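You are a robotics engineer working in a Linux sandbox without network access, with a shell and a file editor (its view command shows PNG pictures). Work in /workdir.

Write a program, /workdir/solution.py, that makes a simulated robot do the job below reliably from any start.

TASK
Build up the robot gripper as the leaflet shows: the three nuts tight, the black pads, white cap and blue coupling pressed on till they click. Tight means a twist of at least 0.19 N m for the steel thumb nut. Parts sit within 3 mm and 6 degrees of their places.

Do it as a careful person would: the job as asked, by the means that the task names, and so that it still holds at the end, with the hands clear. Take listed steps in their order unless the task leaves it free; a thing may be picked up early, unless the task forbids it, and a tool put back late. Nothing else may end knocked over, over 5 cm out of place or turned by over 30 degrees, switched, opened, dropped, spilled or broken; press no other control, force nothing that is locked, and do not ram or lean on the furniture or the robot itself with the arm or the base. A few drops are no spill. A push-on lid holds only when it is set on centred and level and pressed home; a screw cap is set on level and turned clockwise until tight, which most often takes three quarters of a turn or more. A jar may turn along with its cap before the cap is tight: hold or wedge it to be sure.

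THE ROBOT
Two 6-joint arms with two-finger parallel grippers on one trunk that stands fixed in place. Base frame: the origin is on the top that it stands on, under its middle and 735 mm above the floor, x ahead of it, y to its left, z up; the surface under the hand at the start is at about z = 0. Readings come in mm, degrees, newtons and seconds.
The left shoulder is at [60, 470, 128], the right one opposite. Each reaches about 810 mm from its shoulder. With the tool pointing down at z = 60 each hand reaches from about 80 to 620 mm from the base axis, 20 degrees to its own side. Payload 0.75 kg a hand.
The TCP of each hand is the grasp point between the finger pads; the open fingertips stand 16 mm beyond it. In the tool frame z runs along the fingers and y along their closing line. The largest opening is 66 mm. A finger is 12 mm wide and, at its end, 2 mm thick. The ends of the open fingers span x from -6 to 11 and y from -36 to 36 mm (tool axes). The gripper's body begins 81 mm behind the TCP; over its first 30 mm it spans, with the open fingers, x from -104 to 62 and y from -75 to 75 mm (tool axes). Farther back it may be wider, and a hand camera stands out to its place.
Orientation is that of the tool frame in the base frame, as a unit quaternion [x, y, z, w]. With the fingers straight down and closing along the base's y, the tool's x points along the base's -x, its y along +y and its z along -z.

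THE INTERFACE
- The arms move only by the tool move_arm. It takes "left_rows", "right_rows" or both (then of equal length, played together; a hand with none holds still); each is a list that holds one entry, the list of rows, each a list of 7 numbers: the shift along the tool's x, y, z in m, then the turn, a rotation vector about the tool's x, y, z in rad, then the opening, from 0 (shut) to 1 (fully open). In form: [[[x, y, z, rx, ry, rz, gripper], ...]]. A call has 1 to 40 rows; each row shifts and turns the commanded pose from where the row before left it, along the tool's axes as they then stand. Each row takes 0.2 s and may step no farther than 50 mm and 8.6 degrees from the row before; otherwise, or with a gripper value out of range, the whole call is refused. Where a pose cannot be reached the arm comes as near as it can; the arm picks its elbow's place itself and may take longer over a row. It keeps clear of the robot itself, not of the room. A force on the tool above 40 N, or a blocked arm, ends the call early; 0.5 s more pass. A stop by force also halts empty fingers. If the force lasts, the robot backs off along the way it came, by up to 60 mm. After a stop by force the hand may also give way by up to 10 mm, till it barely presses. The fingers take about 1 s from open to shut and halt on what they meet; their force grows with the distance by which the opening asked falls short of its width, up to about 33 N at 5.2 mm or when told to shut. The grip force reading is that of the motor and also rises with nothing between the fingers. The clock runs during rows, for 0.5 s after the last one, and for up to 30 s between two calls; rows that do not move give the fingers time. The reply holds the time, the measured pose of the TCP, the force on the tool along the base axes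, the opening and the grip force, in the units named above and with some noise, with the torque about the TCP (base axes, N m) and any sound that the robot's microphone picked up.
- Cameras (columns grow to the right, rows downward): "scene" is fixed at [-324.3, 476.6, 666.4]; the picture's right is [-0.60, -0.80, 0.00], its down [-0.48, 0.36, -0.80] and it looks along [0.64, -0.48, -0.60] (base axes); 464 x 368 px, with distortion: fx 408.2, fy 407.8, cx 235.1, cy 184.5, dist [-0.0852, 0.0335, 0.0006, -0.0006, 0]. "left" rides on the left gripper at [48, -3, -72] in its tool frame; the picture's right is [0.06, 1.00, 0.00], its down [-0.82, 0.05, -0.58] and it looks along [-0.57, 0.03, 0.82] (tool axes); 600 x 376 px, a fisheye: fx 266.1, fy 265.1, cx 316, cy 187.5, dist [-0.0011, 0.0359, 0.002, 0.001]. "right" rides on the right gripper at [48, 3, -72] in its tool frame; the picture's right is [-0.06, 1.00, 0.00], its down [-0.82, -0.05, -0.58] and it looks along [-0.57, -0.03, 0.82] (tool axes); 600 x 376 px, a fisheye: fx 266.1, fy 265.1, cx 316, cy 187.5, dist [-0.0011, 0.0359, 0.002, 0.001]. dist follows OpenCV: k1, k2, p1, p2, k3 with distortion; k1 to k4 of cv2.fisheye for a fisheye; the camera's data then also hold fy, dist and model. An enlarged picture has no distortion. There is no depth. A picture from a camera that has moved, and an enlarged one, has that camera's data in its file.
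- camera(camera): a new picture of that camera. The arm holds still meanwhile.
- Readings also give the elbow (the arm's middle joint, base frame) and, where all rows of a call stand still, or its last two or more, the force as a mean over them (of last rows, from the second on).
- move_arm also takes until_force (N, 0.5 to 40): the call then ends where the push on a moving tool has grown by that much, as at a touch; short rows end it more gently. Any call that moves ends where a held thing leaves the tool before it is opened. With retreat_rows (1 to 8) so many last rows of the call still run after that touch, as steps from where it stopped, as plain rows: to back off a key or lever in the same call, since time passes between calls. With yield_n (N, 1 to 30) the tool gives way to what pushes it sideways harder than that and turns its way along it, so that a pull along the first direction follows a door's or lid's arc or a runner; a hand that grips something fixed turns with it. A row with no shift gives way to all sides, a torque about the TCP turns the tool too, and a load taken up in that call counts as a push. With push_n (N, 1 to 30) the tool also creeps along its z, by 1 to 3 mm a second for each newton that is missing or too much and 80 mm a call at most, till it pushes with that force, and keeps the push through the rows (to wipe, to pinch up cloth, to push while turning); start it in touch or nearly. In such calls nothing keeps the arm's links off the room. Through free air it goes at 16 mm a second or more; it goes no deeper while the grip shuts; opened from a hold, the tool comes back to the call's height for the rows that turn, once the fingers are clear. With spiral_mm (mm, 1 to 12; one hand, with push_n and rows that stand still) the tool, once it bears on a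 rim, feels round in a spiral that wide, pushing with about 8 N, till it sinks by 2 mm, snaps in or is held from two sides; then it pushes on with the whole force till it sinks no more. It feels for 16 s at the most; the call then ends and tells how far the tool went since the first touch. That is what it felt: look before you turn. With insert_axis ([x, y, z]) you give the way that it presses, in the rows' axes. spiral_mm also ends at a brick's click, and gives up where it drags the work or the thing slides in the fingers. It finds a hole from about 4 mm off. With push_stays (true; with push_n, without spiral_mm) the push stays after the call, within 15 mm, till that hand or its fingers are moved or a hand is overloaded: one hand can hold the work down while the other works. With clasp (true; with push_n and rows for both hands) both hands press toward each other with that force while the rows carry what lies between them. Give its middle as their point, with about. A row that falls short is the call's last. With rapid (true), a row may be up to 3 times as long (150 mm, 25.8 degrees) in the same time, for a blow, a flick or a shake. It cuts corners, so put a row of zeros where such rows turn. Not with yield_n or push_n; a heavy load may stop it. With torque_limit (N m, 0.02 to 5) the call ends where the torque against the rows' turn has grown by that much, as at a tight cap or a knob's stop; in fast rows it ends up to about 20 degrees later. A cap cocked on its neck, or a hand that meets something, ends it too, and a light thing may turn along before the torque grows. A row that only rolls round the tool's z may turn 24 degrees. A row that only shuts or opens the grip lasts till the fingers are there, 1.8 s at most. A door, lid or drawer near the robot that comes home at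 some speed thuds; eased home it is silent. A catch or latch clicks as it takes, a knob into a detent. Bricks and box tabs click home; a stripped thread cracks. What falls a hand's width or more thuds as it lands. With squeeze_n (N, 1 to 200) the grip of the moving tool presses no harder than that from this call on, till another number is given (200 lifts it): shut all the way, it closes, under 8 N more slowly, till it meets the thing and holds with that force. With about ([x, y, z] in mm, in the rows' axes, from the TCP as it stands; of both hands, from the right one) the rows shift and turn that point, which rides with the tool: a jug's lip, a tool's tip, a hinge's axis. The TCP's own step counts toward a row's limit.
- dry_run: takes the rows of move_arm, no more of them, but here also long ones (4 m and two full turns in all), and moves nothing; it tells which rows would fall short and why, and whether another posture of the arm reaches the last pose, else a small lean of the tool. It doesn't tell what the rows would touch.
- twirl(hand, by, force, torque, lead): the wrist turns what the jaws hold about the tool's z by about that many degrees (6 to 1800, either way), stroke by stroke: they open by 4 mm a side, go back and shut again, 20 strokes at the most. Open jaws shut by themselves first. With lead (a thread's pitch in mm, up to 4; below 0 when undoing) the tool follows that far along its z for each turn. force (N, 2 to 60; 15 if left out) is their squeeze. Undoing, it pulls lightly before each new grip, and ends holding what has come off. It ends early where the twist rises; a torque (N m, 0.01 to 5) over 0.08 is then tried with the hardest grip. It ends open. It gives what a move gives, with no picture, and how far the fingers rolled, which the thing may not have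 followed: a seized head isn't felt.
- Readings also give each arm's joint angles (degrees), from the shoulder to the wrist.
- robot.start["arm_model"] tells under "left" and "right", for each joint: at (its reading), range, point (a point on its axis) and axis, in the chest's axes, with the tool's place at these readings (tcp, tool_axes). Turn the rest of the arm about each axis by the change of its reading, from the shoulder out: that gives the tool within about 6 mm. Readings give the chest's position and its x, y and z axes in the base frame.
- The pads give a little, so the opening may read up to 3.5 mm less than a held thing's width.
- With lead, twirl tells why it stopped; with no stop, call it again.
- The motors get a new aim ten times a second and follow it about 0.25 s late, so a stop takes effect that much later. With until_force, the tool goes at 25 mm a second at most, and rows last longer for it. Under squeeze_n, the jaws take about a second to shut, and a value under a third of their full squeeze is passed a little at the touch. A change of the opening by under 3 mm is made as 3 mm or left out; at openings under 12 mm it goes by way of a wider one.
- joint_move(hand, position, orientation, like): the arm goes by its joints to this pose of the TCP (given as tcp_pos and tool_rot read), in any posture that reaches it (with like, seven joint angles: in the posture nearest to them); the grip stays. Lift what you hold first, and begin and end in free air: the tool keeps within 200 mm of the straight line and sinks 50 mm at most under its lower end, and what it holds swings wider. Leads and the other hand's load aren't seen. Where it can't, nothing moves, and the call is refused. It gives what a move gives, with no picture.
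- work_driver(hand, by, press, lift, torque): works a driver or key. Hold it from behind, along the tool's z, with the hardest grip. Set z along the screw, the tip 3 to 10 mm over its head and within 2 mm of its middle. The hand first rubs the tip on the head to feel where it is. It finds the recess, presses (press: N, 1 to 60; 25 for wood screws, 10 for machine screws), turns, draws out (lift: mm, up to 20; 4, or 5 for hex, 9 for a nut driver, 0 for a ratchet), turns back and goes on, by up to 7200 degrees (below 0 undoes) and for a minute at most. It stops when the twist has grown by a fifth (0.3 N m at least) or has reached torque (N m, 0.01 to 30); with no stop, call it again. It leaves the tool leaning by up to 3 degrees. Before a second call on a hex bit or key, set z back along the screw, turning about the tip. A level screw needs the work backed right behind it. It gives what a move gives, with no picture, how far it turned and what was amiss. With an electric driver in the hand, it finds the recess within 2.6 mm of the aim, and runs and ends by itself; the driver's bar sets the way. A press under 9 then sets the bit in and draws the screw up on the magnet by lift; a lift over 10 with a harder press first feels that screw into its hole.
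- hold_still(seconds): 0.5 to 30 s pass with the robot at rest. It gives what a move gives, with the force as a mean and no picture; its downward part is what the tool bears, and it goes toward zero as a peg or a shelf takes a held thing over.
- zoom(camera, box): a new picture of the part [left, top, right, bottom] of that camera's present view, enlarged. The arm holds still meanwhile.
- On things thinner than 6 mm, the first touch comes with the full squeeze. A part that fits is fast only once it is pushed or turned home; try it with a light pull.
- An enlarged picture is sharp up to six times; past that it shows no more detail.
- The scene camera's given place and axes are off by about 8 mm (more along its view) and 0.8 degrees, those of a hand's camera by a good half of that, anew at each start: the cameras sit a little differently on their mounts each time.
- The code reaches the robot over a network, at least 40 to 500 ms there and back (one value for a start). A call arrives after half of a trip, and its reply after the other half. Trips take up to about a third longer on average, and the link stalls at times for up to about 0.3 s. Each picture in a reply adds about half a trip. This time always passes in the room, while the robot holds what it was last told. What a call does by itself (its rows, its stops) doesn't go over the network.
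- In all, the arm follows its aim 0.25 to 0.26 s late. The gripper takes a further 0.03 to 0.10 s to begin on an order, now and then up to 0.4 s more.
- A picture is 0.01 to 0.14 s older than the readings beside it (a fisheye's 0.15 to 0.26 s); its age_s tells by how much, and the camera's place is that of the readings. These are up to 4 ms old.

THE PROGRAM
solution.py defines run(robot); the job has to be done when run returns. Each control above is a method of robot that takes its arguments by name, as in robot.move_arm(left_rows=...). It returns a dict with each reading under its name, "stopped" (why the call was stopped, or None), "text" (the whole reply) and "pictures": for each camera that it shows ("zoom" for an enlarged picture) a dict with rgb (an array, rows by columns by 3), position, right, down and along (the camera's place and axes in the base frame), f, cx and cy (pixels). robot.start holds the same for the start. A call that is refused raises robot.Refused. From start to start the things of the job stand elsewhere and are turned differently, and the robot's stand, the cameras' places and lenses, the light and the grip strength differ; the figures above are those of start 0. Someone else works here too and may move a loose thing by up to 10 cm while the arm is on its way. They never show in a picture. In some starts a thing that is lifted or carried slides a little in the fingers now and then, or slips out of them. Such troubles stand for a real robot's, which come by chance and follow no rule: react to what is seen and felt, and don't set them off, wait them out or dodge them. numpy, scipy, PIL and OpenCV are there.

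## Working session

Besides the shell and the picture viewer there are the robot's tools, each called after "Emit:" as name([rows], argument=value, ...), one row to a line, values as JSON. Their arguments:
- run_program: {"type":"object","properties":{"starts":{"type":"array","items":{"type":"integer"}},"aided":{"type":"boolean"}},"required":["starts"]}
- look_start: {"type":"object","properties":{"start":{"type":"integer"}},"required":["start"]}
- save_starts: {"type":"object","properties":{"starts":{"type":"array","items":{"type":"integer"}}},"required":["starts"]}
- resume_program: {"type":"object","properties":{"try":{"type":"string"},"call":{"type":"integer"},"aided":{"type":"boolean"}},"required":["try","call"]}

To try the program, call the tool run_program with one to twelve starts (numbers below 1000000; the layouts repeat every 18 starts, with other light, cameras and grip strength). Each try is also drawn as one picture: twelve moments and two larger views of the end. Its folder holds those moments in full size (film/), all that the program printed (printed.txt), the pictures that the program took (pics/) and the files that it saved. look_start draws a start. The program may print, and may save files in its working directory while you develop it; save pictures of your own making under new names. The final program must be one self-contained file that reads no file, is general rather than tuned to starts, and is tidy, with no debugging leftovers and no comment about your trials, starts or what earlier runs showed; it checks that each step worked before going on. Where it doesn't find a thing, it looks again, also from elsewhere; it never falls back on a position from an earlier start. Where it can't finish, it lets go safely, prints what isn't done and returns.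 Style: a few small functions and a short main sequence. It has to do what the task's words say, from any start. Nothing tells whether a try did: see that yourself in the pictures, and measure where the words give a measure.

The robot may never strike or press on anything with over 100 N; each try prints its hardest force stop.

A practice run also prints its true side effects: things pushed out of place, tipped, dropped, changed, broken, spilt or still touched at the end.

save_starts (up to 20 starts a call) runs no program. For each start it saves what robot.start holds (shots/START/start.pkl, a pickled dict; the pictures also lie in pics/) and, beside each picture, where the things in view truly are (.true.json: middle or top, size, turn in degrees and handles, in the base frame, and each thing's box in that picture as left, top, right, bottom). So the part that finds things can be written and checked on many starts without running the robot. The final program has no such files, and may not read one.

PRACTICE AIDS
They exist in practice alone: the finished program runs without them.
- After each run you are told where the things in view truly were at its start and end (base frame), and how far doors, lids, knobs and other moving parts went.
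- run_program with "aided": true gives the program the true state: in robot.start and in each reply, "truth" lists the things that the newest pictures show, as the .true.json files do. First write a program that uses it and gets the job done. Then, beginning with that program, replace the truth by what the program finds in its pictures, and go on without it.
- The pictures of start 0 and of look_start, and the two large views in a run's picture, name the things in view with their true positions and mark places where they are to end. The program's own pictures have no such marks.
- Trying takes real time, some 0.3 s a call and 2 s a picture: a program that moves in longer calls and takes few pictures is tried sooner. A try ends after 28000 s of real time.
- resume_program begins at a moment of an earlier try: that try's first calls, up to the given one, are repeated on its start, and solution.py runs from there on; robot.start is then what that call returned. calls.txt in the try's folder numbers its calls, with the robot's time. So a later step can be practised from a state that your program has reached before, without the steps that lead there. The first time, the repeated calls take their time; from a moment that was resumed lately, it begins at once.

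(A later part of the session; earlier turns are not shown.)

Emit:
run_program(starts=[121,118,119,120,123,124,125,126,127,139,140,153])

```text
start 121: the program ran to its end; ended at 2446 s after 1061 calls; force stops 0; side effects: none; picture: runs/047_start121/film.png
truly, at the start (base frame, mm): base jaw middle [56.0, 77.0, 24.0], turned 175.0 degrees; brass dowel middle [425.0, -283.0, 11.0], turned 95.0 degrees; gripper finger middle [188.0, 312.0, 8.0], turned -166.0 degrees; base jaw middle [313.0, 141.0, 24.0], turned 158.0 degrees; brass dowel middle [178.0, 64.0, 11.0], turned -31.0 degrees; gripper finger middle [297.0, 73.0, 8.0], turned 19.0 degrees; base jaw middle [438.0, 128.0, 24.0], turned -94.0 degrees; brass dowel middle [149.0, -279.0, 11.0], turned 10.0 degrees; gripper finger middle [407.0, 19.0, 8.0], turned -160.0 degrees; ejector spring middle [325.0, -423.0, 13.0], turned -91.0 degrees; ejector star middle [458.0, 268.0, 4.0], turned 50.0 degrees; steel thumb nut middle [547.0, -309.0, 8.0], turned 80.0 degrees; grip pad middle [445.0, -214.0, 8.0], turned -31.0 degrees; steel thumb nut middle [311.0, -127.0, 8.0], turned -111.0 degrees; grip pad middle [376.0, -400.0, 8.0], turned -106.0 degrees; steel thumb nut middle [406.0, -47.0, 8.0], turned -106.0 degrees
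truly, at the end (base frame, mm): base jaw middle [258.0, -67.0, 70.0], turned -121.0 degrees; brass dowel middle [328.0, -20.0, 66.0], turned 65.0 degrees; gripper finger middle [262.0, 20.0, 73.0], turned 119.0 degrees; base jaw middle [258.0, 26.0, 70.0], turned 119.0 degrees; brass dowel middle [264.0, -57.0, 66.0], turned -44.0 degrees; gripper finger middle [261.0, -61.0, 73.0], turned -121.0 degrees; base jaw middle [339.0, -20.0, 70.0], turned -1.0 degrees; brass dowel middle [264.0, 17.0, 66.0], turned 53.0 degrees; gripper finger middle [332.0, -20.0, 73.0], turned 0.0 degrees; ejector spring middle [284.0, -21.0, 71.0], turned -39.0 degrees; ejector star middle [277.0, -20.0, 88.0], turned -90.0 degrees; steel thumb nut middle [252.0, 37.0, 85.0], turned -60.0 degrees; grip pad middle [311.0, -20.0, 91.0], turned -32.0 degrees; steel thumb nut middle [252.0, -77.0, 85.0], turned -5.0 degrees; grip pad middle [272.0, -42.0, 91.0], turned -124.0 degrees; steel thumb nut middle [351.0, -20.0, 85.0], turned -75.0 degrees
The gripper is built up.

start 118: the program ran to its end; ended at 2214 s after 1039 calls; force stops 0; side effects: none; picture: runs/047_start118/film.png
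truly, at the start (base frame, mm): base jaw middle [351.0, -111.0, 24.0], turned -138.0 degrees; brass dowel middle [384.0, 43.0, 11.0], turned -168.0 degrees; gripper finger middle [232.0, 112.0, 8.0], turned 85.0 degrees; base jaw middle [229.0, 318.0, 24.0], turned -156.0 degrees; brass dowel middle [87.0, -171.0, 11.0], turned 144.0 degrees; gripper finger middle [156.0, 210.0, 8.0], turned 134.0 degrees; base jaw middle [141.0, 134.0, 24.0], turned -9.0 degrees; brass dowel middle [431.0, -314.0, 11.0], turned -128.0 degrees; gripper finger middle [307.0, 277.0, 8.0], turned 90.0 degrees; ejector spring middle [319.0, 112.0, 13.0], turned -10.0 degrees; ejector star middle [506.0, 241.0, 4.0], turned 53.0 degrees; steel thumb nut middle [311.0, -364.0, 8.0], turned 82.0 degrees; grip pad middle [152.0, 55.0, 8.0], turned -29.0 degrees; steel thumb nut middle [198.0, -121.0, 8.0], turned -30.0 degrees; grip pad middle [380.0, -246.0, 8.0], turned 72.0 degrees; steel thumb nut middle [390.0, -306.0, 8.0], turned 13.0 degrees
truly, at the end (base frame, mm): base jaw middle [258.0, -67.0, 70.0], turned -120.0 degrees; brass dowel middle [264.0, 17.0, 66.0], turned -168.0 degrees; gripper finger middle [332.0, -20.0, 73.0], turned 1.0 degrees; base jaw middle [339.0, -20.0, 70.0], turned -1.0 degrees; brass dowel middle [263.0, -57.0, 66.0], turned 113.0 degrees; gripper finger middle [262.0, -61.0, 73.0], turned -119.0 degrees; base jaw middle [258.0, 26.0, 70.0], turned 120.0 degrees; brass dowel middle [328.0, -20.0, 66.0], turned -127.0 degrees; gripper finger middle [261.0, 20.0, 73.0], turned 120.0 degrees; ejector spring middle [285.0, -19.0, 71.0], turned -22.0 degrees; ejector star middle [289.0, -27.0, 88.0], turned 29.0 degrees; steel thumb nut middle [252.0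, 37.0, 85.0], turned 108.0 degrees; grip pad middle [272.0, -43.0, 91.0], turned -163.0 degrees; steel thumb nut middle [351.0, -20.0, 85.0], turned -60.0 degrees; grip pad middle [272.0, 2.0, 91.0], turned 150.0 degrees; steel thumb nut middle [252.0, -77.0, 85.0], turned 26.0 degrees
The gripper is built up.

start 119: the program ran to its end; ended at 2516 s after 1134 calls; force stops 0; side effects: none; picture: runs/047_start119/film.png
truly, at the start (base frame, mm): base jaw middle [279.0, 130.0, 24.0], turned -126.0 degrees; brass dowel middle [274.0, 68.0, 11.0], turned -60.0 degrees; gripper finger middle [438.0, 189.0, 8.0], turned -168.0 degrees; base jaw middle [119.0, 216.0, 24.0], turned 81.0 degrees; gripper finger middle [337.0, 176.0, 8.0], turned 91.0 degrees; base jaw middle [154.0, 109.0, 24.0], turned 129.0 degrees; brass dowel middle [172.0, 47.0, 5.0], turned -4.0 degrees; gripper finger middle [200.0, 311.0, 8.0], turned 158.0 degrees; ejector spring middle [466.0, -211.0, 13.0], turned 62.0 degrees; ejector star middle [152.0, 27.0, 4.0], turned 88.0 degrees; steel thumb nut middle [456.0, -413.0, 8.0], turned 1.0 degrees; grip pad middle [268.0, -127.0, 8.0], turned 134.0 degrees; steel thumb nut middle [193.0, -110.0, 8.0], turned -104.0 degrees; grip pad middle [421.0, -13.0, 8.0], turned -90.0 degrees; steel thumb nut middle [352.0, -99.0, 8.0], turned -62.0 degrees; grip pad middle [220.0, -366.0, 8.0], turned -118.0 degrees
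truly, at the end (base frame, mm): base jaw middle [258.0, -67.0, 70.0], turned -121.0 degrees; brass dowel middle [328.0, -20.0, 66.0], turned 44.0 degrees; gripper finger middle [261.0, 21.0, 73.0], turned 120.0 degrees; base jaw middle [339.0, -20.0, 70.0], turned 1.0 degrees; brass dowel middle [264.0, 17.0, 66.0], turned 149.0 degrees; gripper finger middle [261.0, -61.0, 73.0], turned -121.0 degrees; base jaw middle [258.0, 27.0, 70.0], turned 120.0 degrees; brass dowel middle [263.0, -57.0, 66.0], turned -96.0 degrees; gripper finger middle [332.0, -20.0, 73.0], turned 1.0 degrees; ejector spring middle [284.0, -21.0, 71.0], turned 82.0 degrees; ejector star middle [289.0, -27.0, 88.0], turned 30.0 degrees; steel thumb nut middle [252.0, -77.0, 85.0], turned 28.0 degrees; grip pad middle [272.0, 2.0, 91.0], turned 173.0 degrees; steel thumb nut middle [351.0, -20.0, 85.0], turned -121.0 degrees; grip pad middle [311.0, -20.0, 91.0], turned -173.0 degrees; steel thumb nut middle [252.0, 37.0, 85.0], turned -63.0 degrees
Setback with a thumb nut: the part does not show under the fingers
The gripper is built up.

start 120: the program ran to its end; ended at 2024 s after 965 calls; force stops 0; side effects: none; picture: runs/047_start120/film.png
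truly, at the start (base frame, mm): base jaw middle [281.0, 109.0, 24.0], turned 43.0 degrees; brass dowel middle [363.0, -258.0, 11.0], turned 134.0 degrees; gripper finger middle [74.0, 268.0, 8.0], turned 172.0 degrees; base jaw middle [180.0, 12.0, 24.0], turned -85.0 degrees; brass dowel middle [309.0, -328.0, 11.0], turned 156.0 degrees; gripper finger middle [157.0, 89.0, 8.0], turned -114.0 degrees; base jaw middle [271.0, 284.0, 24.0], turned -105.0 degrees; brass dowel middle [118.0, -36.0, 11.0], turned -163.0 degrees; gripper finger middle [325.0, 211.0, 8.0], turned 73.0 degrees; ejector spring middle [337.0, -110.0, 13.0], turned -45.0 degrees; ejector star middle [397.0, 99.0, 4.0], turned 70.0 degrees; steel thumb nut middle [139.0, -281.0, 8.0], turned 39.0 degrees; grip pad middle [391.0, -184.0, 8.0], turned -17.0 degrees; steel thumb nut middle [490.0, -236.0, 8.0], turned 82.0 degrees; grip pad middle [437.0, -114.0, 8.0], turned 91.0 degrees; steel thumb nut middle [394.0, -121.0, 8.0], turned 160.0 degrees
truly, at the end (base frame, mm): base jaw middle [258.0, 27.0, 70.0], turned 120.0 degrees; brass dowel middle [328.0, -20.0, 66.0], turned 120.0 degrees; gripper finger middle [332.0, -20.0, 73.0], turned 1.0 degrees; base jaw middle [258.0, -67.0, 70.0], turned -121.0 degrees; brass dowel middle [264.0, -57.0, 66.0], turned -174.0 degrees; gripper finger middle [262.0, -61.0, 73.0], turned -120.0 degrees; base jaw middle [339.0, -20.0, 70.0], turned -1.0 degrees; brass dowel middle [264.0, 17.0, 66.0], turned -135.0 degrees; gripper finger middle [262.0, 21.0, 73.0], turned 120.0 degrees; ejector spring middle [285.0, -20.0, 71.0], turned 61.0 degrees; ejector star middle [289.0, -27.0, 88.0], turned 30.0 degrees; steel thumb nut middle [252.0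, 37.0, 85.0], turned 41.0 degrees; grip pad middle [311.0, -20.0, 91.0], turned -30.0 degrees; steel thumb nut middle [351.0, -20.0, 85.0], turned 170.0 degrees; grip pad middle [272.0, 3.0, 91.0], turned 144.0 degrees; steel thumb nut middle [252.0, -77.0, 85.0], turned 161.0 degrees
Setback with a spring: the part is not where it was
Setback with a blue coupling: the fingers have not got round the part
The gripper is built up.

start 123: the program ran to its end; ended at 4395 s after 1980 calls; force stops 0; side effects: none; picture: runs/047_start123/film.png
truly, at the start (base frame, mm): base jaw middle [147.0, -77.0, 24.0], turned -86.0 degrees; brass dowel middle [227.0, 196.0, 11.0], turned 20.0 degrees; gripper finger middle [138.0, 356.0, 8.0], turned 163.0 degrees; base jaw middle [85.0, 281.0, 24.0], turned -124.0 degrees; brass dowel middle [236.0, -342.0, 11.0], turned -164.0 degrees; gripper finger middle [263.0, 219.0, 8.0], turned 90.0 degrees; base jaw middle [116.0, 48.0, 24.0], turned 7.0 degrees; brass dowel middle [266.0, -87.0, 11.0], turned -42.0 degrees; gripper finger middle [61.0, 110.0, 8.0], turned 30.0 degrees; ejector spring middle [383.0, -100.0, 13.0], turned 149.0 degrees; ejector star middle [346.0, 240.0, 4.0], turned 131.0 degrees; steel thumb nut middle [416.0, -215.0, 8.0], turned 118.0 degrees; grip pad middle [442.0, 162.0, 8.0], turned -88.0 degrees; steel thumb nut middle [395.0, 112.0, 8.0], turned 74.0 degrees; grip pad middle [414.0, -154.0, 8.0], turned 166.0 degrees; steel thumb nut middle [355.0, -40.0, 8.0], turned 71.0 degrees
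truly, at the end (base frame, mm): base jaw middle [258.0, -17.0, 70.0], turned -121.0 degrees; brass dowel middle [264.0, 67.0, 66.0], turned 21.0 degrees; gripper finger middle [331.0, 30.0, 73.0], turned 0.0 degrees; base jaw middle [258.0, 77.0, 70.0], turned 120.0 degrees; brass dowel middle [328.0, 30.0, 66.0], turned 15.0 degrees; gripper finger middle [261.0, 70.0, 74.0], turned 120.0 degrees; base jaw middle [339.0, 30.0, 70.0], turned -1.0 degrees; gripper finger middle [262.0, -11.0, 73.0], turned -120.0 degrees; ejector spring middle [383.0, -100.0, 13.0], turned 149.0 degrees; ejector star middle [346.0, 240.0, 4.0], turned 131.0 degrees; steel thumb nut middle [252.0, -27.0, 85.0], turned 130.0 degrees; grip pad middle [442.0, 162.0, 8.0], turned -88.0 degrees; steel thumb nut middle [351.0, 30.0, 85.0], turned 41.0 degrees; grip pad middle [414.0, -154.0, 8.0], turned 166.0 degrees; steel thumb nut middle [109.0, 63.0, 13.0], turned 93.0 degrees; grip pad middle [372.0, -327.0, 8.0], turned -12.0 degrees
Setback with a base jaw: the fingers have not got round the part
Setback with a thumb nut: stopped in row 5 (left hand): the held thing left the tool; the commanded pose is now the measured one
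Setback with a thumb nut: the part is not where it was
Setback with a thumb nut: the part does not show under the fingers
Setback with a thumb nut: the part does not show under the fingers
Not done: thumb nut 2, spring, yellow star, blue coupling, white cap, black pad 1, black pad 2, black pad 3

start 124: the program ran to its end; ended at 2112 s after 1005 calls; force stops 0; side effects: none; picture: runs/047_start124/film.png
truly, at the start (base frame, mm): base jaw middle [294.0, 226.0, 24.0], turned -156.0 degrees; brass dowel middle [153.0, -49.0, 11.0], turned 53.0 degrees; gripper finger middle [273.0, -121.0, 8.0], turned -28.0 degrees; base jaw middle [409.0, 229.0, 24.0], turned 118.0 degrees; brass dowel middle [440.0, -182.0, 11.0], turned -153.0 degrees; gripper finger middle [366.0, -144.0, 8.0], turned 116.0 degrees; base jaw middle [413.0, 104.0, 24.0], turned 150.0 degrees; brass dowel middle [186.0, -66.0, 11.0], turned 71.0 degrees; gripper finger middle [208.0, 80.0, 8.0], turned 132.0 degrees; ejector spring middle [98.0, -168.0, 13.0], turned -49.0 degrees; ejector star middle [70.0, 296.0, 4.0], turned -83.0 degrees; steel thumb nut middle [452.0, -251.0, 8.0], turned 116.0 degrees; grip pad middle [404.0, -63.0, 8.0], turned -56.0 degrees; steel thumb nut middle [88.0, -254.0, 8.0], turned -128.0 degrees; grip pad middle [136.0, 4.0, 8.0], turned -103.0 degrees; steel thumb nut middle [336.0, -344.0, 8.0], turned 32.0 degrees
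truly, at the end (base frame, mm): base jaw middle [258.0, -67.0, 70.0], turned -120.0 degrees; brass dowel middle [263.0, 17.0, 66.0], turned 68.0 degrees; gripper finger middle [261.0, -62.0, 73.0], turned -120.0 degrees; base jaw middle [339.0, -20.0, 70.0], turned 1.0 degrees; brass dowel middle [263.0, -58.0, 66.0], turned -134.0 degrees; gripper finger middle [332.0, -20.0, 73.0], turned 2.0 degrees; base jaw middle [258.0, 27.0, 70.0], turned 119.0 degrees; brass dowel middle [328.0, -20.0, 66.0], turned 55.0 degrees; gripper finger middle [261.0, 21.0, 73.0], turned 119.0 degrees; ejector spring middle [284.0, -21.0, 71.0], turned -53.0 degrees; ejector star middle [289.0, -14.0, 88.0], turned 150.0 degrees; steel thumb nut middle [351.0, -20.0, 85.0], turned 162.0 degrees; grip pad middle [271.0, 2.0, 91.0], turned 79.0 degrees; steel thumb nut middle [252.0, 37.0, 85.0], turned -140.0 degrees; grip pad middle [311.0, -21.0, 91.0], turned -180.0 degrees; steel thumb nut middle [252.0, -77.0, 85.0], turned 47.0 degrees
Setback with a thumb nut: the part does not show under the fingers
The gripper is built up.

start 125: the program ran to its end; ended at 2141 s after 1102 calls; force stops 0; side effects: none; picture: runs/047_start125/film.png
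truly, at the start (base frame, mm): base jaw middle [332.0, 303.0, 24.0], turned -4.0 degrees; brass dowel middle [271.0, -121.0, 11.0], turned -139.0 degrees; gripper finger middle [205.0, 131.0, 8.0], turned 103.0 degrees; base jaw middle [93.0, -13.0, 24.0], turned -71.0 degrees; brass dowel middle [399.0, -302.0, 11.0], turned -96.0 degrees; gripper finger middle [390.0, 55.0, 8.0], turned 151.0 degrees; base jaw middle [165.0, 35.0, 24.0], turned 176.0 degrees; brass dowel middle [390.0, -246.0, 11.0], turned -76.0 degrees; gripper finger middle [208.0, 301.0, 8.0], turned -147.0 degrees; ejector spring middle [190.0, -65.0, 13.0], turned -17.0 degrees; ejector star middle [346.0, 174.0, 4.0], turned 9.0 degrees; steel thumb nut middle [430.0, -135.0, 8.0], turned 12.0 degrees; grip pad middle [471.0, -348.0, 8.0], turned -106.0 degrees; steel thumb nut middle [140.0, -126.0, 8.0], turned 12.0 degrees; grip pad middle [274.0, -352.0, 8.0], turned 122.0 degrees; steel thumb nut middle [49.0, -291.0, 8.0], turned -21.0 degrees
truly, at the end (base frame, mm): base jaw middle [258.0, -67.0, 70.0], turned -120.0 degrees; brass dowel middle [263.0, 17.0, 66.0], turned -123.0 degrees; gripper finger middle [262.0, -61.0, 73.0], turned -121.0 degrees; base jaw middle [339.0, -20.0, 70.0], turned 0.0 degrees; brass dowel middle [264.0, -57.0, 66.0], turned -67.0 degrees; gripper finger middle [261.0, 20.0, 73.0], turned 121.0 degrees; base jaw middle [258.0, 26.0, 70.0], turned 120.0 degrees; brass dowel middle [328.0, -20.0, 66.0], turned -90.0 degrees; gripper finger middle [332.0, -20.0, 73.0], turned 1.0 degrees; ejector spring middle [284.0, -21.0, 71.0], turned -168.0 degrees; ejector star middle [277.0, -20.0, 88.0], turned -90.0 degrees; steel thumb nut middle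 [252.0, -77.0, 85.0], turned 9.0 degrees; grip pad middle [272.0, 2.0, 91.0], turned 149.0 degrees; steel thumb nut middle [351.0, -20.0, 85.0], turned -18.0 degrees; grip pad middle [311.0, -20.0, 91.0], turned -27.0 degrees; steel thumb nut middle [252.0, 37.0, 85.0], turned -21.0 degrees
The gripper is built up.

start 126: the program ran to its end; ended at 2311 s after 1100 calls; force stops 0; side effects: none; picture: runs/047_start126/film.png
truly, at the start (base frame, mm): base jaw middle [220.0, 97.0, 24.0], turned 54.0 degrees; brass dowel middle [421.0, 1.0, 11.0], turned -7.0 degrees; gripper finger middle [338.0, 81.0, 8.0], turned 155.0 degrees; base jaw middle [118.0, 67.0, 24.0], turned 112.0 degrees; brass dowel middle [414.0, -269.0, 11.0], turned 69.0 degrees; gripper finger middle [134.0, 195.0, 8.0], turned 8.0 degrees; base jaw middle [123.0, 291.0, 24.0], turned 121.0 degrees; brass dowel middle [401.0, -82.0, 11.0], turned -19.0 degrees; gripper finger middle [289.0, 229.0, 8.0], turned -119.0 degrees; ejector spring middle [406.0, 132.0, 13.0], turned 19.0 degrees; ejector star middle [482.0, 225.0, 4.0], turned 20.0 degrees; steel thumb nut middle [342.0, -416.0, 8.0], turned 156.0 degrees; grip pad middle [432.0, -189.0, 8.0], turned 59.0 degrees; steel thumb nut middle [448.0, -361.0, 8.0], turned 74.0 degrees; grip pad middle [351.0, -350.0, 8.0], turned -129.0 degrees; steel thumb nut middle [343.0, -165.0, 8.0], turned 56.0 degrees
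truly, at the end (base frame, mm): base jaw middle [258.0, -67.0, 70.0], turned -121.0 degrees; brass dowel middle [264.0, 17.0, 66.0], turned -174.0 degrees; gripper finger middle [261.0, -61.0, 73.0], turned -121.0 degrees; base jaw middle [258.0, 26.0, 70.0], turned 120.0 degrees; brass dowel middle [264.0, -58.0, 66.0], turned 99.0 degrees; gripper finger middle [332.0, -20.0, 73.0], turned 1.0 degrees; base jaw middle [339.0, -20.0, 70.0], turned 0.0 degrees; brass dowel middle [328.0, -20.0, 66.0], turned -47.0 degrees; gripper finger middle [262.0, 20.0, 73.0], turned 121.0 degrees; ejector spring middle [286.0, -21.0, 71.0], turned -142.0 degrees; ejector star middle [277.0, -20.0, 88.0], turned -91.0 degrees; steel thumb nut middle [252.0, 37.0, 85.0], turned -167.0 degrees; grip pad middle [311.0, -21.0, 91.0], turned -26.0 degrees; steel thumb nut middle [252.0, -77.0, 85.0], turned 130.0 degrees; grip pad middle [272.0, 2.0, 91.0], turned -58.0 degrees; steel thumb nut middle [351.0, -20.0, 85.0], turned 56.0 degrees
Setback with a blue coupling: the part lies the other way round
The gripper is built up.

start 127: the program ran to its end; ended at 1955 s after 1042 calls; force stops 0; side effects: none; picture: runs/047_start127/film.png
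truly, at the start (base frame, mm): base jaw middle [374.0, 138.0, 24.0], turned 76.0 degrees; brass dowel middle [416.0, -14.0, 11.0], turned 96.0 degrees; gripper finger middle [328.0, 225.0, 8.0], turned 81.0 degrees; base jaw middle [195.0, 94.0, 24.0], turned -116.0 degrees; brass dowel middle [290.0, 85.0, 11.0], turned -114.0 degrees; gripper finger middle [221.0, 199.0, 8.0], turned 132.0 degrees; base jaw middle [79.0, 256.0, 24.0], turned 28.0 degrees; brass dowel middle [260.0, -126.0, 11.0], turned 5.0 degrees; gripper finger middle [168.0, 299.0, 8.0], turned 1.0 degrees; ejector spring middle [354.0, 46.0, 13.0], turned -131.0 degrees; ejector star middle [429.0, 311.0, 4.0], turned -175.0 degrees; steel thumb nut middle [475.0, -195.0, 8.0], turned 110.0 degrees; grip pad middle [358.0, -191.0, 8.0], turned 89.0 degrees; steel thumb nut middle [449.0, -309.0, 8.0], turned -88.0 degrees; grip pad middle [199.0, -336.0, 8.0], turned 120.0 degrees; steel thumb nut middle [183.0, -70.0, 8.0], turned 154.0 degrees
truly, at the end (base frame, mm): base jaw middle [258.0, 27.0, 70.0], turned 120.0 degrees; brass dowel middle [328.0, -20.0, 66.0], turned 85.0 degrees; gripper finger middle [332.0, -20.0, 73.0], turned -1.0 degrees; base jaw middle [339.0, -20.0, 70.0], turned -1.0 degrees; brass dowel middle [264.0, 17.0, 66.0], turned 111.0 degrees; gripper finger middle [262.0, 20.0, 73.0], turned 120.0 degrees; base jaw middle [258.0, -67.0, 70.0], turned -120.0 degrees; brass dowel middle [264.0, -57.0, 66.0], turned -14.0 degrees; gripper finger middle [261.0, -61.0, 73.0], turned -121.0 degrees; ejector spring middle [285.0, -21.0, 71.0], turned -60.0 degrees; ejector star middle [289.0, -27.0, 88.0], turned 31.0 degrees; steel thumb nut middle [351.0,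 -20.0, 85.0], turned 96.0 degrees; grip pad middle [272.0, 2.0, 91.0], turned 141.0 degrees; steel thumb nut middle [252.0, 37.0, 85.0], turned -40.0 degrees; grip pad middle [311.0, -20.0, 91.0], turned -29.0 degrees; steel thumb nut middle [252.0, -77.0, 85.0], turned -1.0 degrees
The gripper is built up.

start 139: the program ran to its end; ended at 2435 s after 1092 calls; force stops 0; side effects: none; picture: runs/047_start139/film.png
truly, at the start (base frame, mm): base jaw middle [56.0, 77.0, 24.0], turned 175.0 degrees; brass dowel middle [425.0, -283.0, 11.0], turned 95.0 degrees; gripper finger middle [188.0, 312.0, 8.0], turned -166.0 degrees; base jaw middle [313.0, 141.0, 24.0], turned 158.0 degrees; brass dowel middle [178.0, 64.0, 11.0], turned -31.0 degrees; gripper finger middle [297.0, 73.0, 8.0], turned 19.0 degrees; base jaw middle [438.0, 128.0, 24.0], turned -94.0 degrees; brass dowel middle [149.0, -279.0, 11.0], turned 10.0 degrees; gripper finger middle [407.0, 19.0, 8.0], turned -160.0 degrees; ejector spring middle [325.0, -423.0, 13.0], turned -91.0 degrees; ejector star middle [458.0, 268.0, 4.0], turned 50.0 degrees; steel thumb nut middle [547.0, -309.0, 8.0], turned 80.0 degrees; grip pad middle [445.0, -214.0, 8.0], turned -31.0 degrees; steel thumb nut middle [311.0, -127.0, 8.0], turned -111.0 degrees; grip pad middle [376.0, -400.0, 8.0], turned -106.0 degrees; steel thumb nut middle [406.0, -47.0, 8.0], turned -106.0 degrees
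truly, at the end (base frame, mm): base jaw middle [258.0, -67.0, 70.0], turned -120.0 degrees; brass dowel middle [328.0, -20.0, 66.0], turned 67.0 degrees; gripper finger middle [261.0, 20.0, 73.0], turned 120.0 degrees; base jaw middle [258.0, 26.0, 70.0], turned 120.0 degrees; brass dowel middle [264.0, -57.0, 66.0], turned -46.0 degrees; gripper finger middle [261.0, -61.0, 73.0], turned -120.0 degrees; base jaw middle [339.0, -20.0, 70.0], turned -1.0 degrees; brass dowel middle [263.0, 17.0, 66.0], turned 53.0 degrees; gripper finger middle [332.0, -20.0, 73.0], turned -1.0 degrees; ejector spring middle [284.0, -21.0, 71.0], turned -52.0 degrees; ejector star middle [277.0, -20.0, 88.0], turned -90.0 degrees; steel thumb nut middle [252.0, 37.0, 85.0], turned -136.0 degrees; grip pad middle [271.0, 2.0, 91.0], turned 151.0 degrees; steel thumb nut middle [252.0, -77.0, 85.0], turned 0.0 degrees; grip pad middle [311.0, -19.0, 91.0], turned 178.0 degrees; steel thumb nut middle [351.0, -20.0, 85.0], turned -76.0 degrees
Setback with a base jaw: stopped in row 5 (left hand): the held thing left the tool; the commanded pose is now the measured one
The gripper is built up.

start 140: the program ran to its end; ended at 2482 s after 1191 calls; force stops 0; side effects: none; picture: runs/047_start140/film.png
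truly, at the start (base frame, mm): base jaw middle [182.0, -41.0, 24.0], turned -46.0 degrees; brass dowel middle [458.0, 13.0, 11.0], turned -7.0 degrees; gripper finger middle [336.0, 188.0, 8.0], turned 89.0 degrees; base jaw middle [193.0, 232.0, 24.0], turned -32.0 degrees; brass dowel middle [396.0, -180.0, 11.0], turned -140.0 degrees; gripper finger middle [188.0, 316.0, 8.0], turned -139.0 degrees; base jaw middle [237.0, 115.0, 24.0], turned 118.0 degrees; brass dowel middle [63.0, -153.0, 11.0], turned 144.0 degrees; gripper finger middle [330.0, 115.0, 8.0], turned 11.0 degrees; ejector spring middle [478.0, -38.0, 13.0], turned 45.0 degrees; ejector star middle [436.0, 90.0, 4.0], turned -17.0 degrees; steel thumb nut middle [270.0, -376.0, 8.0], turned -120.0 degrees; grip pad middle [404.0, 69.0, 8.0], turned 34.0 degrees; steel thumb nut middle [164.0, -240.0, 8.0], turned 179.0 degrees; grip pad middle [168.0, 60.0, 8.0], turned 70.0 degrees; steel thumb nut middle [236.0, -122.0, 8.0], turned -34.0 degrees
truly, at the end (base frame, mm): base jaw middle [258.0, -67.0, 70.0], turned -120.0 degrees; brass dowel middle [328.0, -20.0, 66.0], turned -6.0 degrees; gripper finger middle [261.0, 21.0, 73.0], turned 118.0 degrees; base jaw middle [339.0, -20.0, 70.0], turned 0.0 degrees; brass dowel middle [263.0, 17.0, 66.0], turned -82.0 degrees; gripper finger middle [261.0, -61.0, 73.0], turned -120.0 degrees; base jaw middle [258.0, 27.0, 70.0], turned 120.0 degrees; brass dowel middle [263.0, -57.0, 66.0], turned 114.0 degrees; gripper finger middle [332.0, -20.0, 73.0], turned 0.0 degrees; ejector spring middle [285.0, -21.0, 71.0], turned 76.0 degrees; ejector star middle [277.0, -20.0, 88.0], turned -90.0 degrees; steel thumb nut middle [252.0, -77.0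, 85.0], turned -103.0 degrees; grip pad middle [311.0, -20.0, 91.0], turned -19.0 degrees; steel thumb nut middle [351.0, -20.0, 85.0], turned 163.0 degrees; grip pad middle [272.0, -43.0, 91.0], turned 59.0 degrees; steel thumb nut middle [252.0, 37.0, 85.0], turned -36.0 degrees
The gripper is built up.

start 153: the program ran to its end; ended at 2801 s after 1153 calls; force stops 0; side effects: none; picture: runs/047_start153/film.png
truly, at the start (base frame, mm): base jaw middle [423.0, 244.0, 24.0], turned 108.0 degrees; brass dowel middle [397.0, -15.0, 11.0], turned -93.0 degrees; gripper finger middle [145.0, -54.0, 8.0], turned 85.0 degrees; base jaw middle [368.0, 144.0, 24.0], turned 127.0 degrees; brass dowel middle [284.0, -422.0, 11.0], turned -172.0 degrees; gripper finger middle [201.0, -120.0, 8.0], turned 172.0 degrees; base jaw middle [316.0, 291.0, 24.0], turned -89.0 degrees; brass dowel middle [382.0, -296.0, 11.0], turned -128.0 degrees; gripper finger middle [428.0, 88.0, 8.0], turned 84.0 degrees; ejector spring middle [342.0, -278.0, 13.0], turned 128.0 degrees; ejector star middle [249.0, 130.0, 4.0], turned 95.0 degrees; steel thumb nut middle [158.0, -263.0, 8.0], turned 4.0 degrees; grip pad middle [330.0, -393.0, 8.0], turned 61.0 degrees; steel thumb nut middle [171.0, -411.0, 8.0], turned -80.0 degrees; grip pad middle [347.0, 75.0, 8.0], turned -11.0 degrees; steel thumb nut middle [446.0, -290.0, 8.0], turned -161.0 degrees
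truly, at the end (base frame, mm): base jaw middle [339.0, -20.0, 70.0], turned -1.0 degrees; brass dowel middle [328.0, -20.0, 66.0], turned 90.0 degrees; gripper finger middle [261.0, 21.0, 73.0], turned 118.0 degrees; base jaw middle [258.0, 27.0, 70.0], turned 119.0 degrees; brass dowel middle [263.0, 17.0, 66.0], turned -82.0 degrees; gripper finger middle [332.0, -20.0, 73.0], turned 0.0 degrees; base jaw middle [258.0, -67.0, 70.0], turned -120.0 degrees; brass dowel middle [263.0, -57.0, 66.0], turned -99.0 degrees; gripper finger middle [261.0, -61.0, 73.0], turned -121.0 degrees; ejector spring middle [285.0, -21.0, 71.0], turned 161.0 degrees; ejector star middle [289.0, -27.0, 88.0], turned 30.0 degrees; steel thumb nut middle [252.0, -77.0, 85.0], turned 1.0 degrees; grip pad middle [311.0, -20.0, 91.0], turned -32.0 degrees; steel thumb nut middle [252.0, 37.0, 85.0], turned 173.0 degrees; grip pad middle [271.0, -43.0, 91.0], turned -155.0 degrees; steel thumb nut middle [351.0, -20.0, 85.0], turned -150.0 degrees
Setback with a yellow star: the part does not show under the fingers
The gripper is built up.
```

```bash
cd /workdir; python3 - <<'E'
import cv2,glob,numpy as np
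im=cv2.imread('runs/047_start118/film.png'); print(im.shape)
print(sorted(glob.glob('runs/047_start118/film/*')))
E
grep -c . runs/047_start123/calls.txt; ls runs/047_start123/pics/*.png | wc -l; cat src/i_strays.py
```

```text
(1000, 1280, 3)
['runs/047_start118/film/00_0s.png', 'runs/047_start118/film/01_62s.png', 'runs/047_start118/film/02_116s.png', 'runs/047_start118/film/03_208s.png', 'runs/047_start118/film/04_334s.png', 'runs/047_start118/film/05_513s.png', 'runs/047_start118/film/06_789s.png', 'runs/047_start118/film/07_1031s.png', 'runs/047_start118/film/08_1278s.png', 'runs/047_start118/film/09_1506s.png', 'runs/047_start118/film/10_1851s.png', 'runs/047_start118/film/11_2214s.png']
1980
745
# ---------------------------------------------------------------- finding a part that has fallen on something

def colour_share(view, kind, pose, colour=None):
    """How much of a part at that pose shows its own colour, or that one."""
    shown = colours(view)[silhouette(view, [(kind.shape, pose)]) & (colours(view) != HIDDEN)]
    return (shown == (colour or kind.colour)).sum() / max(len(shown), 1)


def strike_out(view, thing):
    """Take a thing's own edges out of a view."""
    outline, maps = Outline(view, thing.shape, thing.pose), view.edges(0)
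    for pixel, sector in zip(outline.pixels.astype(int).tolist(), outline.sector):
        for near in range(-1, 2):
            cv2.circle(maps[(sector + near) % 12], pixel, 6, 0, -1)
    view.cache = {key: value for key, value in view.cache.items() if key == ("edges", 0) or not isinstance(key, tuple)}


def rough_strays(view, kind, middle):
    """The likeliest few poses of a part that lies at about the height of a point, and within 100 mm of it."""
    steps = np.array([(x, y, 0) for x in range(-10, 11, 2) for y in range(-10, 11, 2)], float)
    spots = [middle + (x, y, 0) for x in range(-88, 89, 22) for y in range(-88, 89, 22) if np.hypot(x, y) < 100]
    tries = []
    for spot, rest in itertools.product(spots, kind.rests):
        for yaw in range(0, kind.period if abs(rest[2, 2]) > 0.9 else 360, 15):
            pose = shift(*spot) @ rz(yaw) @ rest
            outline = Outline(view, kind.shape, pose)
            if len(outline.points) > 0.25 * len(outline.seen):
                score = outline.support(np.c_[steps @ pose[:3, :3], 0 * steps], 3).mean(1)
                tries.append((score.max(), shift(*steps[score.argmax()]) @ pose))
    tries = [(score * min(colour_share(view, kind, pose), kind.fill), pose) for score, pose in leading(tries, 150)]
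    return [pose for score, pose in leading(tries, 10) if score]


def top_of(host):
    return apply(host.pose, host.shape.corners[0])[:, 2].max()


def resting(host, kind, pose):
    """How well (0 to 1) a part at that pose lies on a thing: neither sunk in it, nor in the air, nor beside it."""
    middle = (pose @ kind.middle)[:3, 3]
    points = apply(pose, np.vstack([kind.points, kind.shape.points]))
    gap = host.shape.gaps(apply(inv(host.pose), np.vstack([points, middle]))).min()
    return np.clip(1.3 - abs(gap) / 10, 0, 1) * (middle[2] > 0.8 * top_of(host))


def stray_on(host, views, kind):
    """A part that lies on a fixed thing, flat or tilted, as these views show it; or None."""
    middle = np.r_[host.pose[:2, 3], top_of(host) + 8]
    found = [(0.0, None)]
    for view in views:
        strike_out(view, host)
    for view in views:
        for pose in rough_strays(view, kind, middle):
            centre = (pose @ kind.middle)[:3, 3]
            frame = shift(*centre) @ turn(np.degrees(np.cross([0, 0, 1], unit(view.pose[:3, 3] - centre))))
            pose = fit(views, kind.shape, pose, [1.5, 1.5, 12, 10, 10, 6], frame).pose
            pose, score = fit(views, kind.shape, pose, [1, 1, 2, 5, 5, 2], level_frame(kind, pose))
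            fill = min(1.0, np.mean([colour_share(other, kind, pose) for other in views]) / kind.fill)
            shown = min(1.0, *(0.3 + in_sight(other, Thing(kind.shape, pose)) for other in views))
            found.append((score * fill * shown * resting(host, kind, pose), pose))
    score, pose = max(found, key=lambda t: t[0])
    say('    stray', kind.name, [(round(s, 2), p is None or (p @ kind.middle)[:3, 3].round(), p is None or p[2, :3]) for s, p in sorted(found, key=lambda t: -t[0])[:3]])  # DEV
    return Thing(kind.shape, pose, kind, True) if score > (0.38 if top_of(host) > 5 else 0.55) else None


def look_on(scene, host, kind):
    """Look from two sides for a part on a fixed thing, and note it."""
    views, spot = [], host.pose[:3, 3]
    arm = min(scene.arms, key=lambda arm: np.linalg.norm(shoulder(arm.side) - spot) - 200 * (arm is scene.busy))
    arm.opening = FULL
    for leans in ((-16, -8), (22, 12), (0,)):
        way = len(views) < 2 and vantage(scene, arm, spot, 240, leans)
        if way:
            scene.go(arm, way[1])
            views.append(arm.look(spot, 105))
            seen = fit(views[-1:], host.shape, host.pose, [3, 3, 2, 0.6, 0.6, 1]).pose
            views[-1].pose = host.pose @ inv(seen) @ views[-1].pose
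    stray = stray_on(host, views, kind)
    scene.things += [stray] if stray else []


def look_for_stray(scene, kind, spot, far):
    """If a part is missing, look on the body, the kit's board and the arms' plates, as far as that from a spot."""
    hosts = [t for t in scene.things if not t.loose and len(t.shape.points)] + scene.plates
    for host in sorted(hosts, key=lambda t: distance(t.pose, shift(*spot))):
        missing = sum(t.kind is kind for t in scene.things) < len(open_seats(scene, kind))
        if missing and distance(host.pose, shift(*spot)) < far:
            look_on(scene, host, kind)
```

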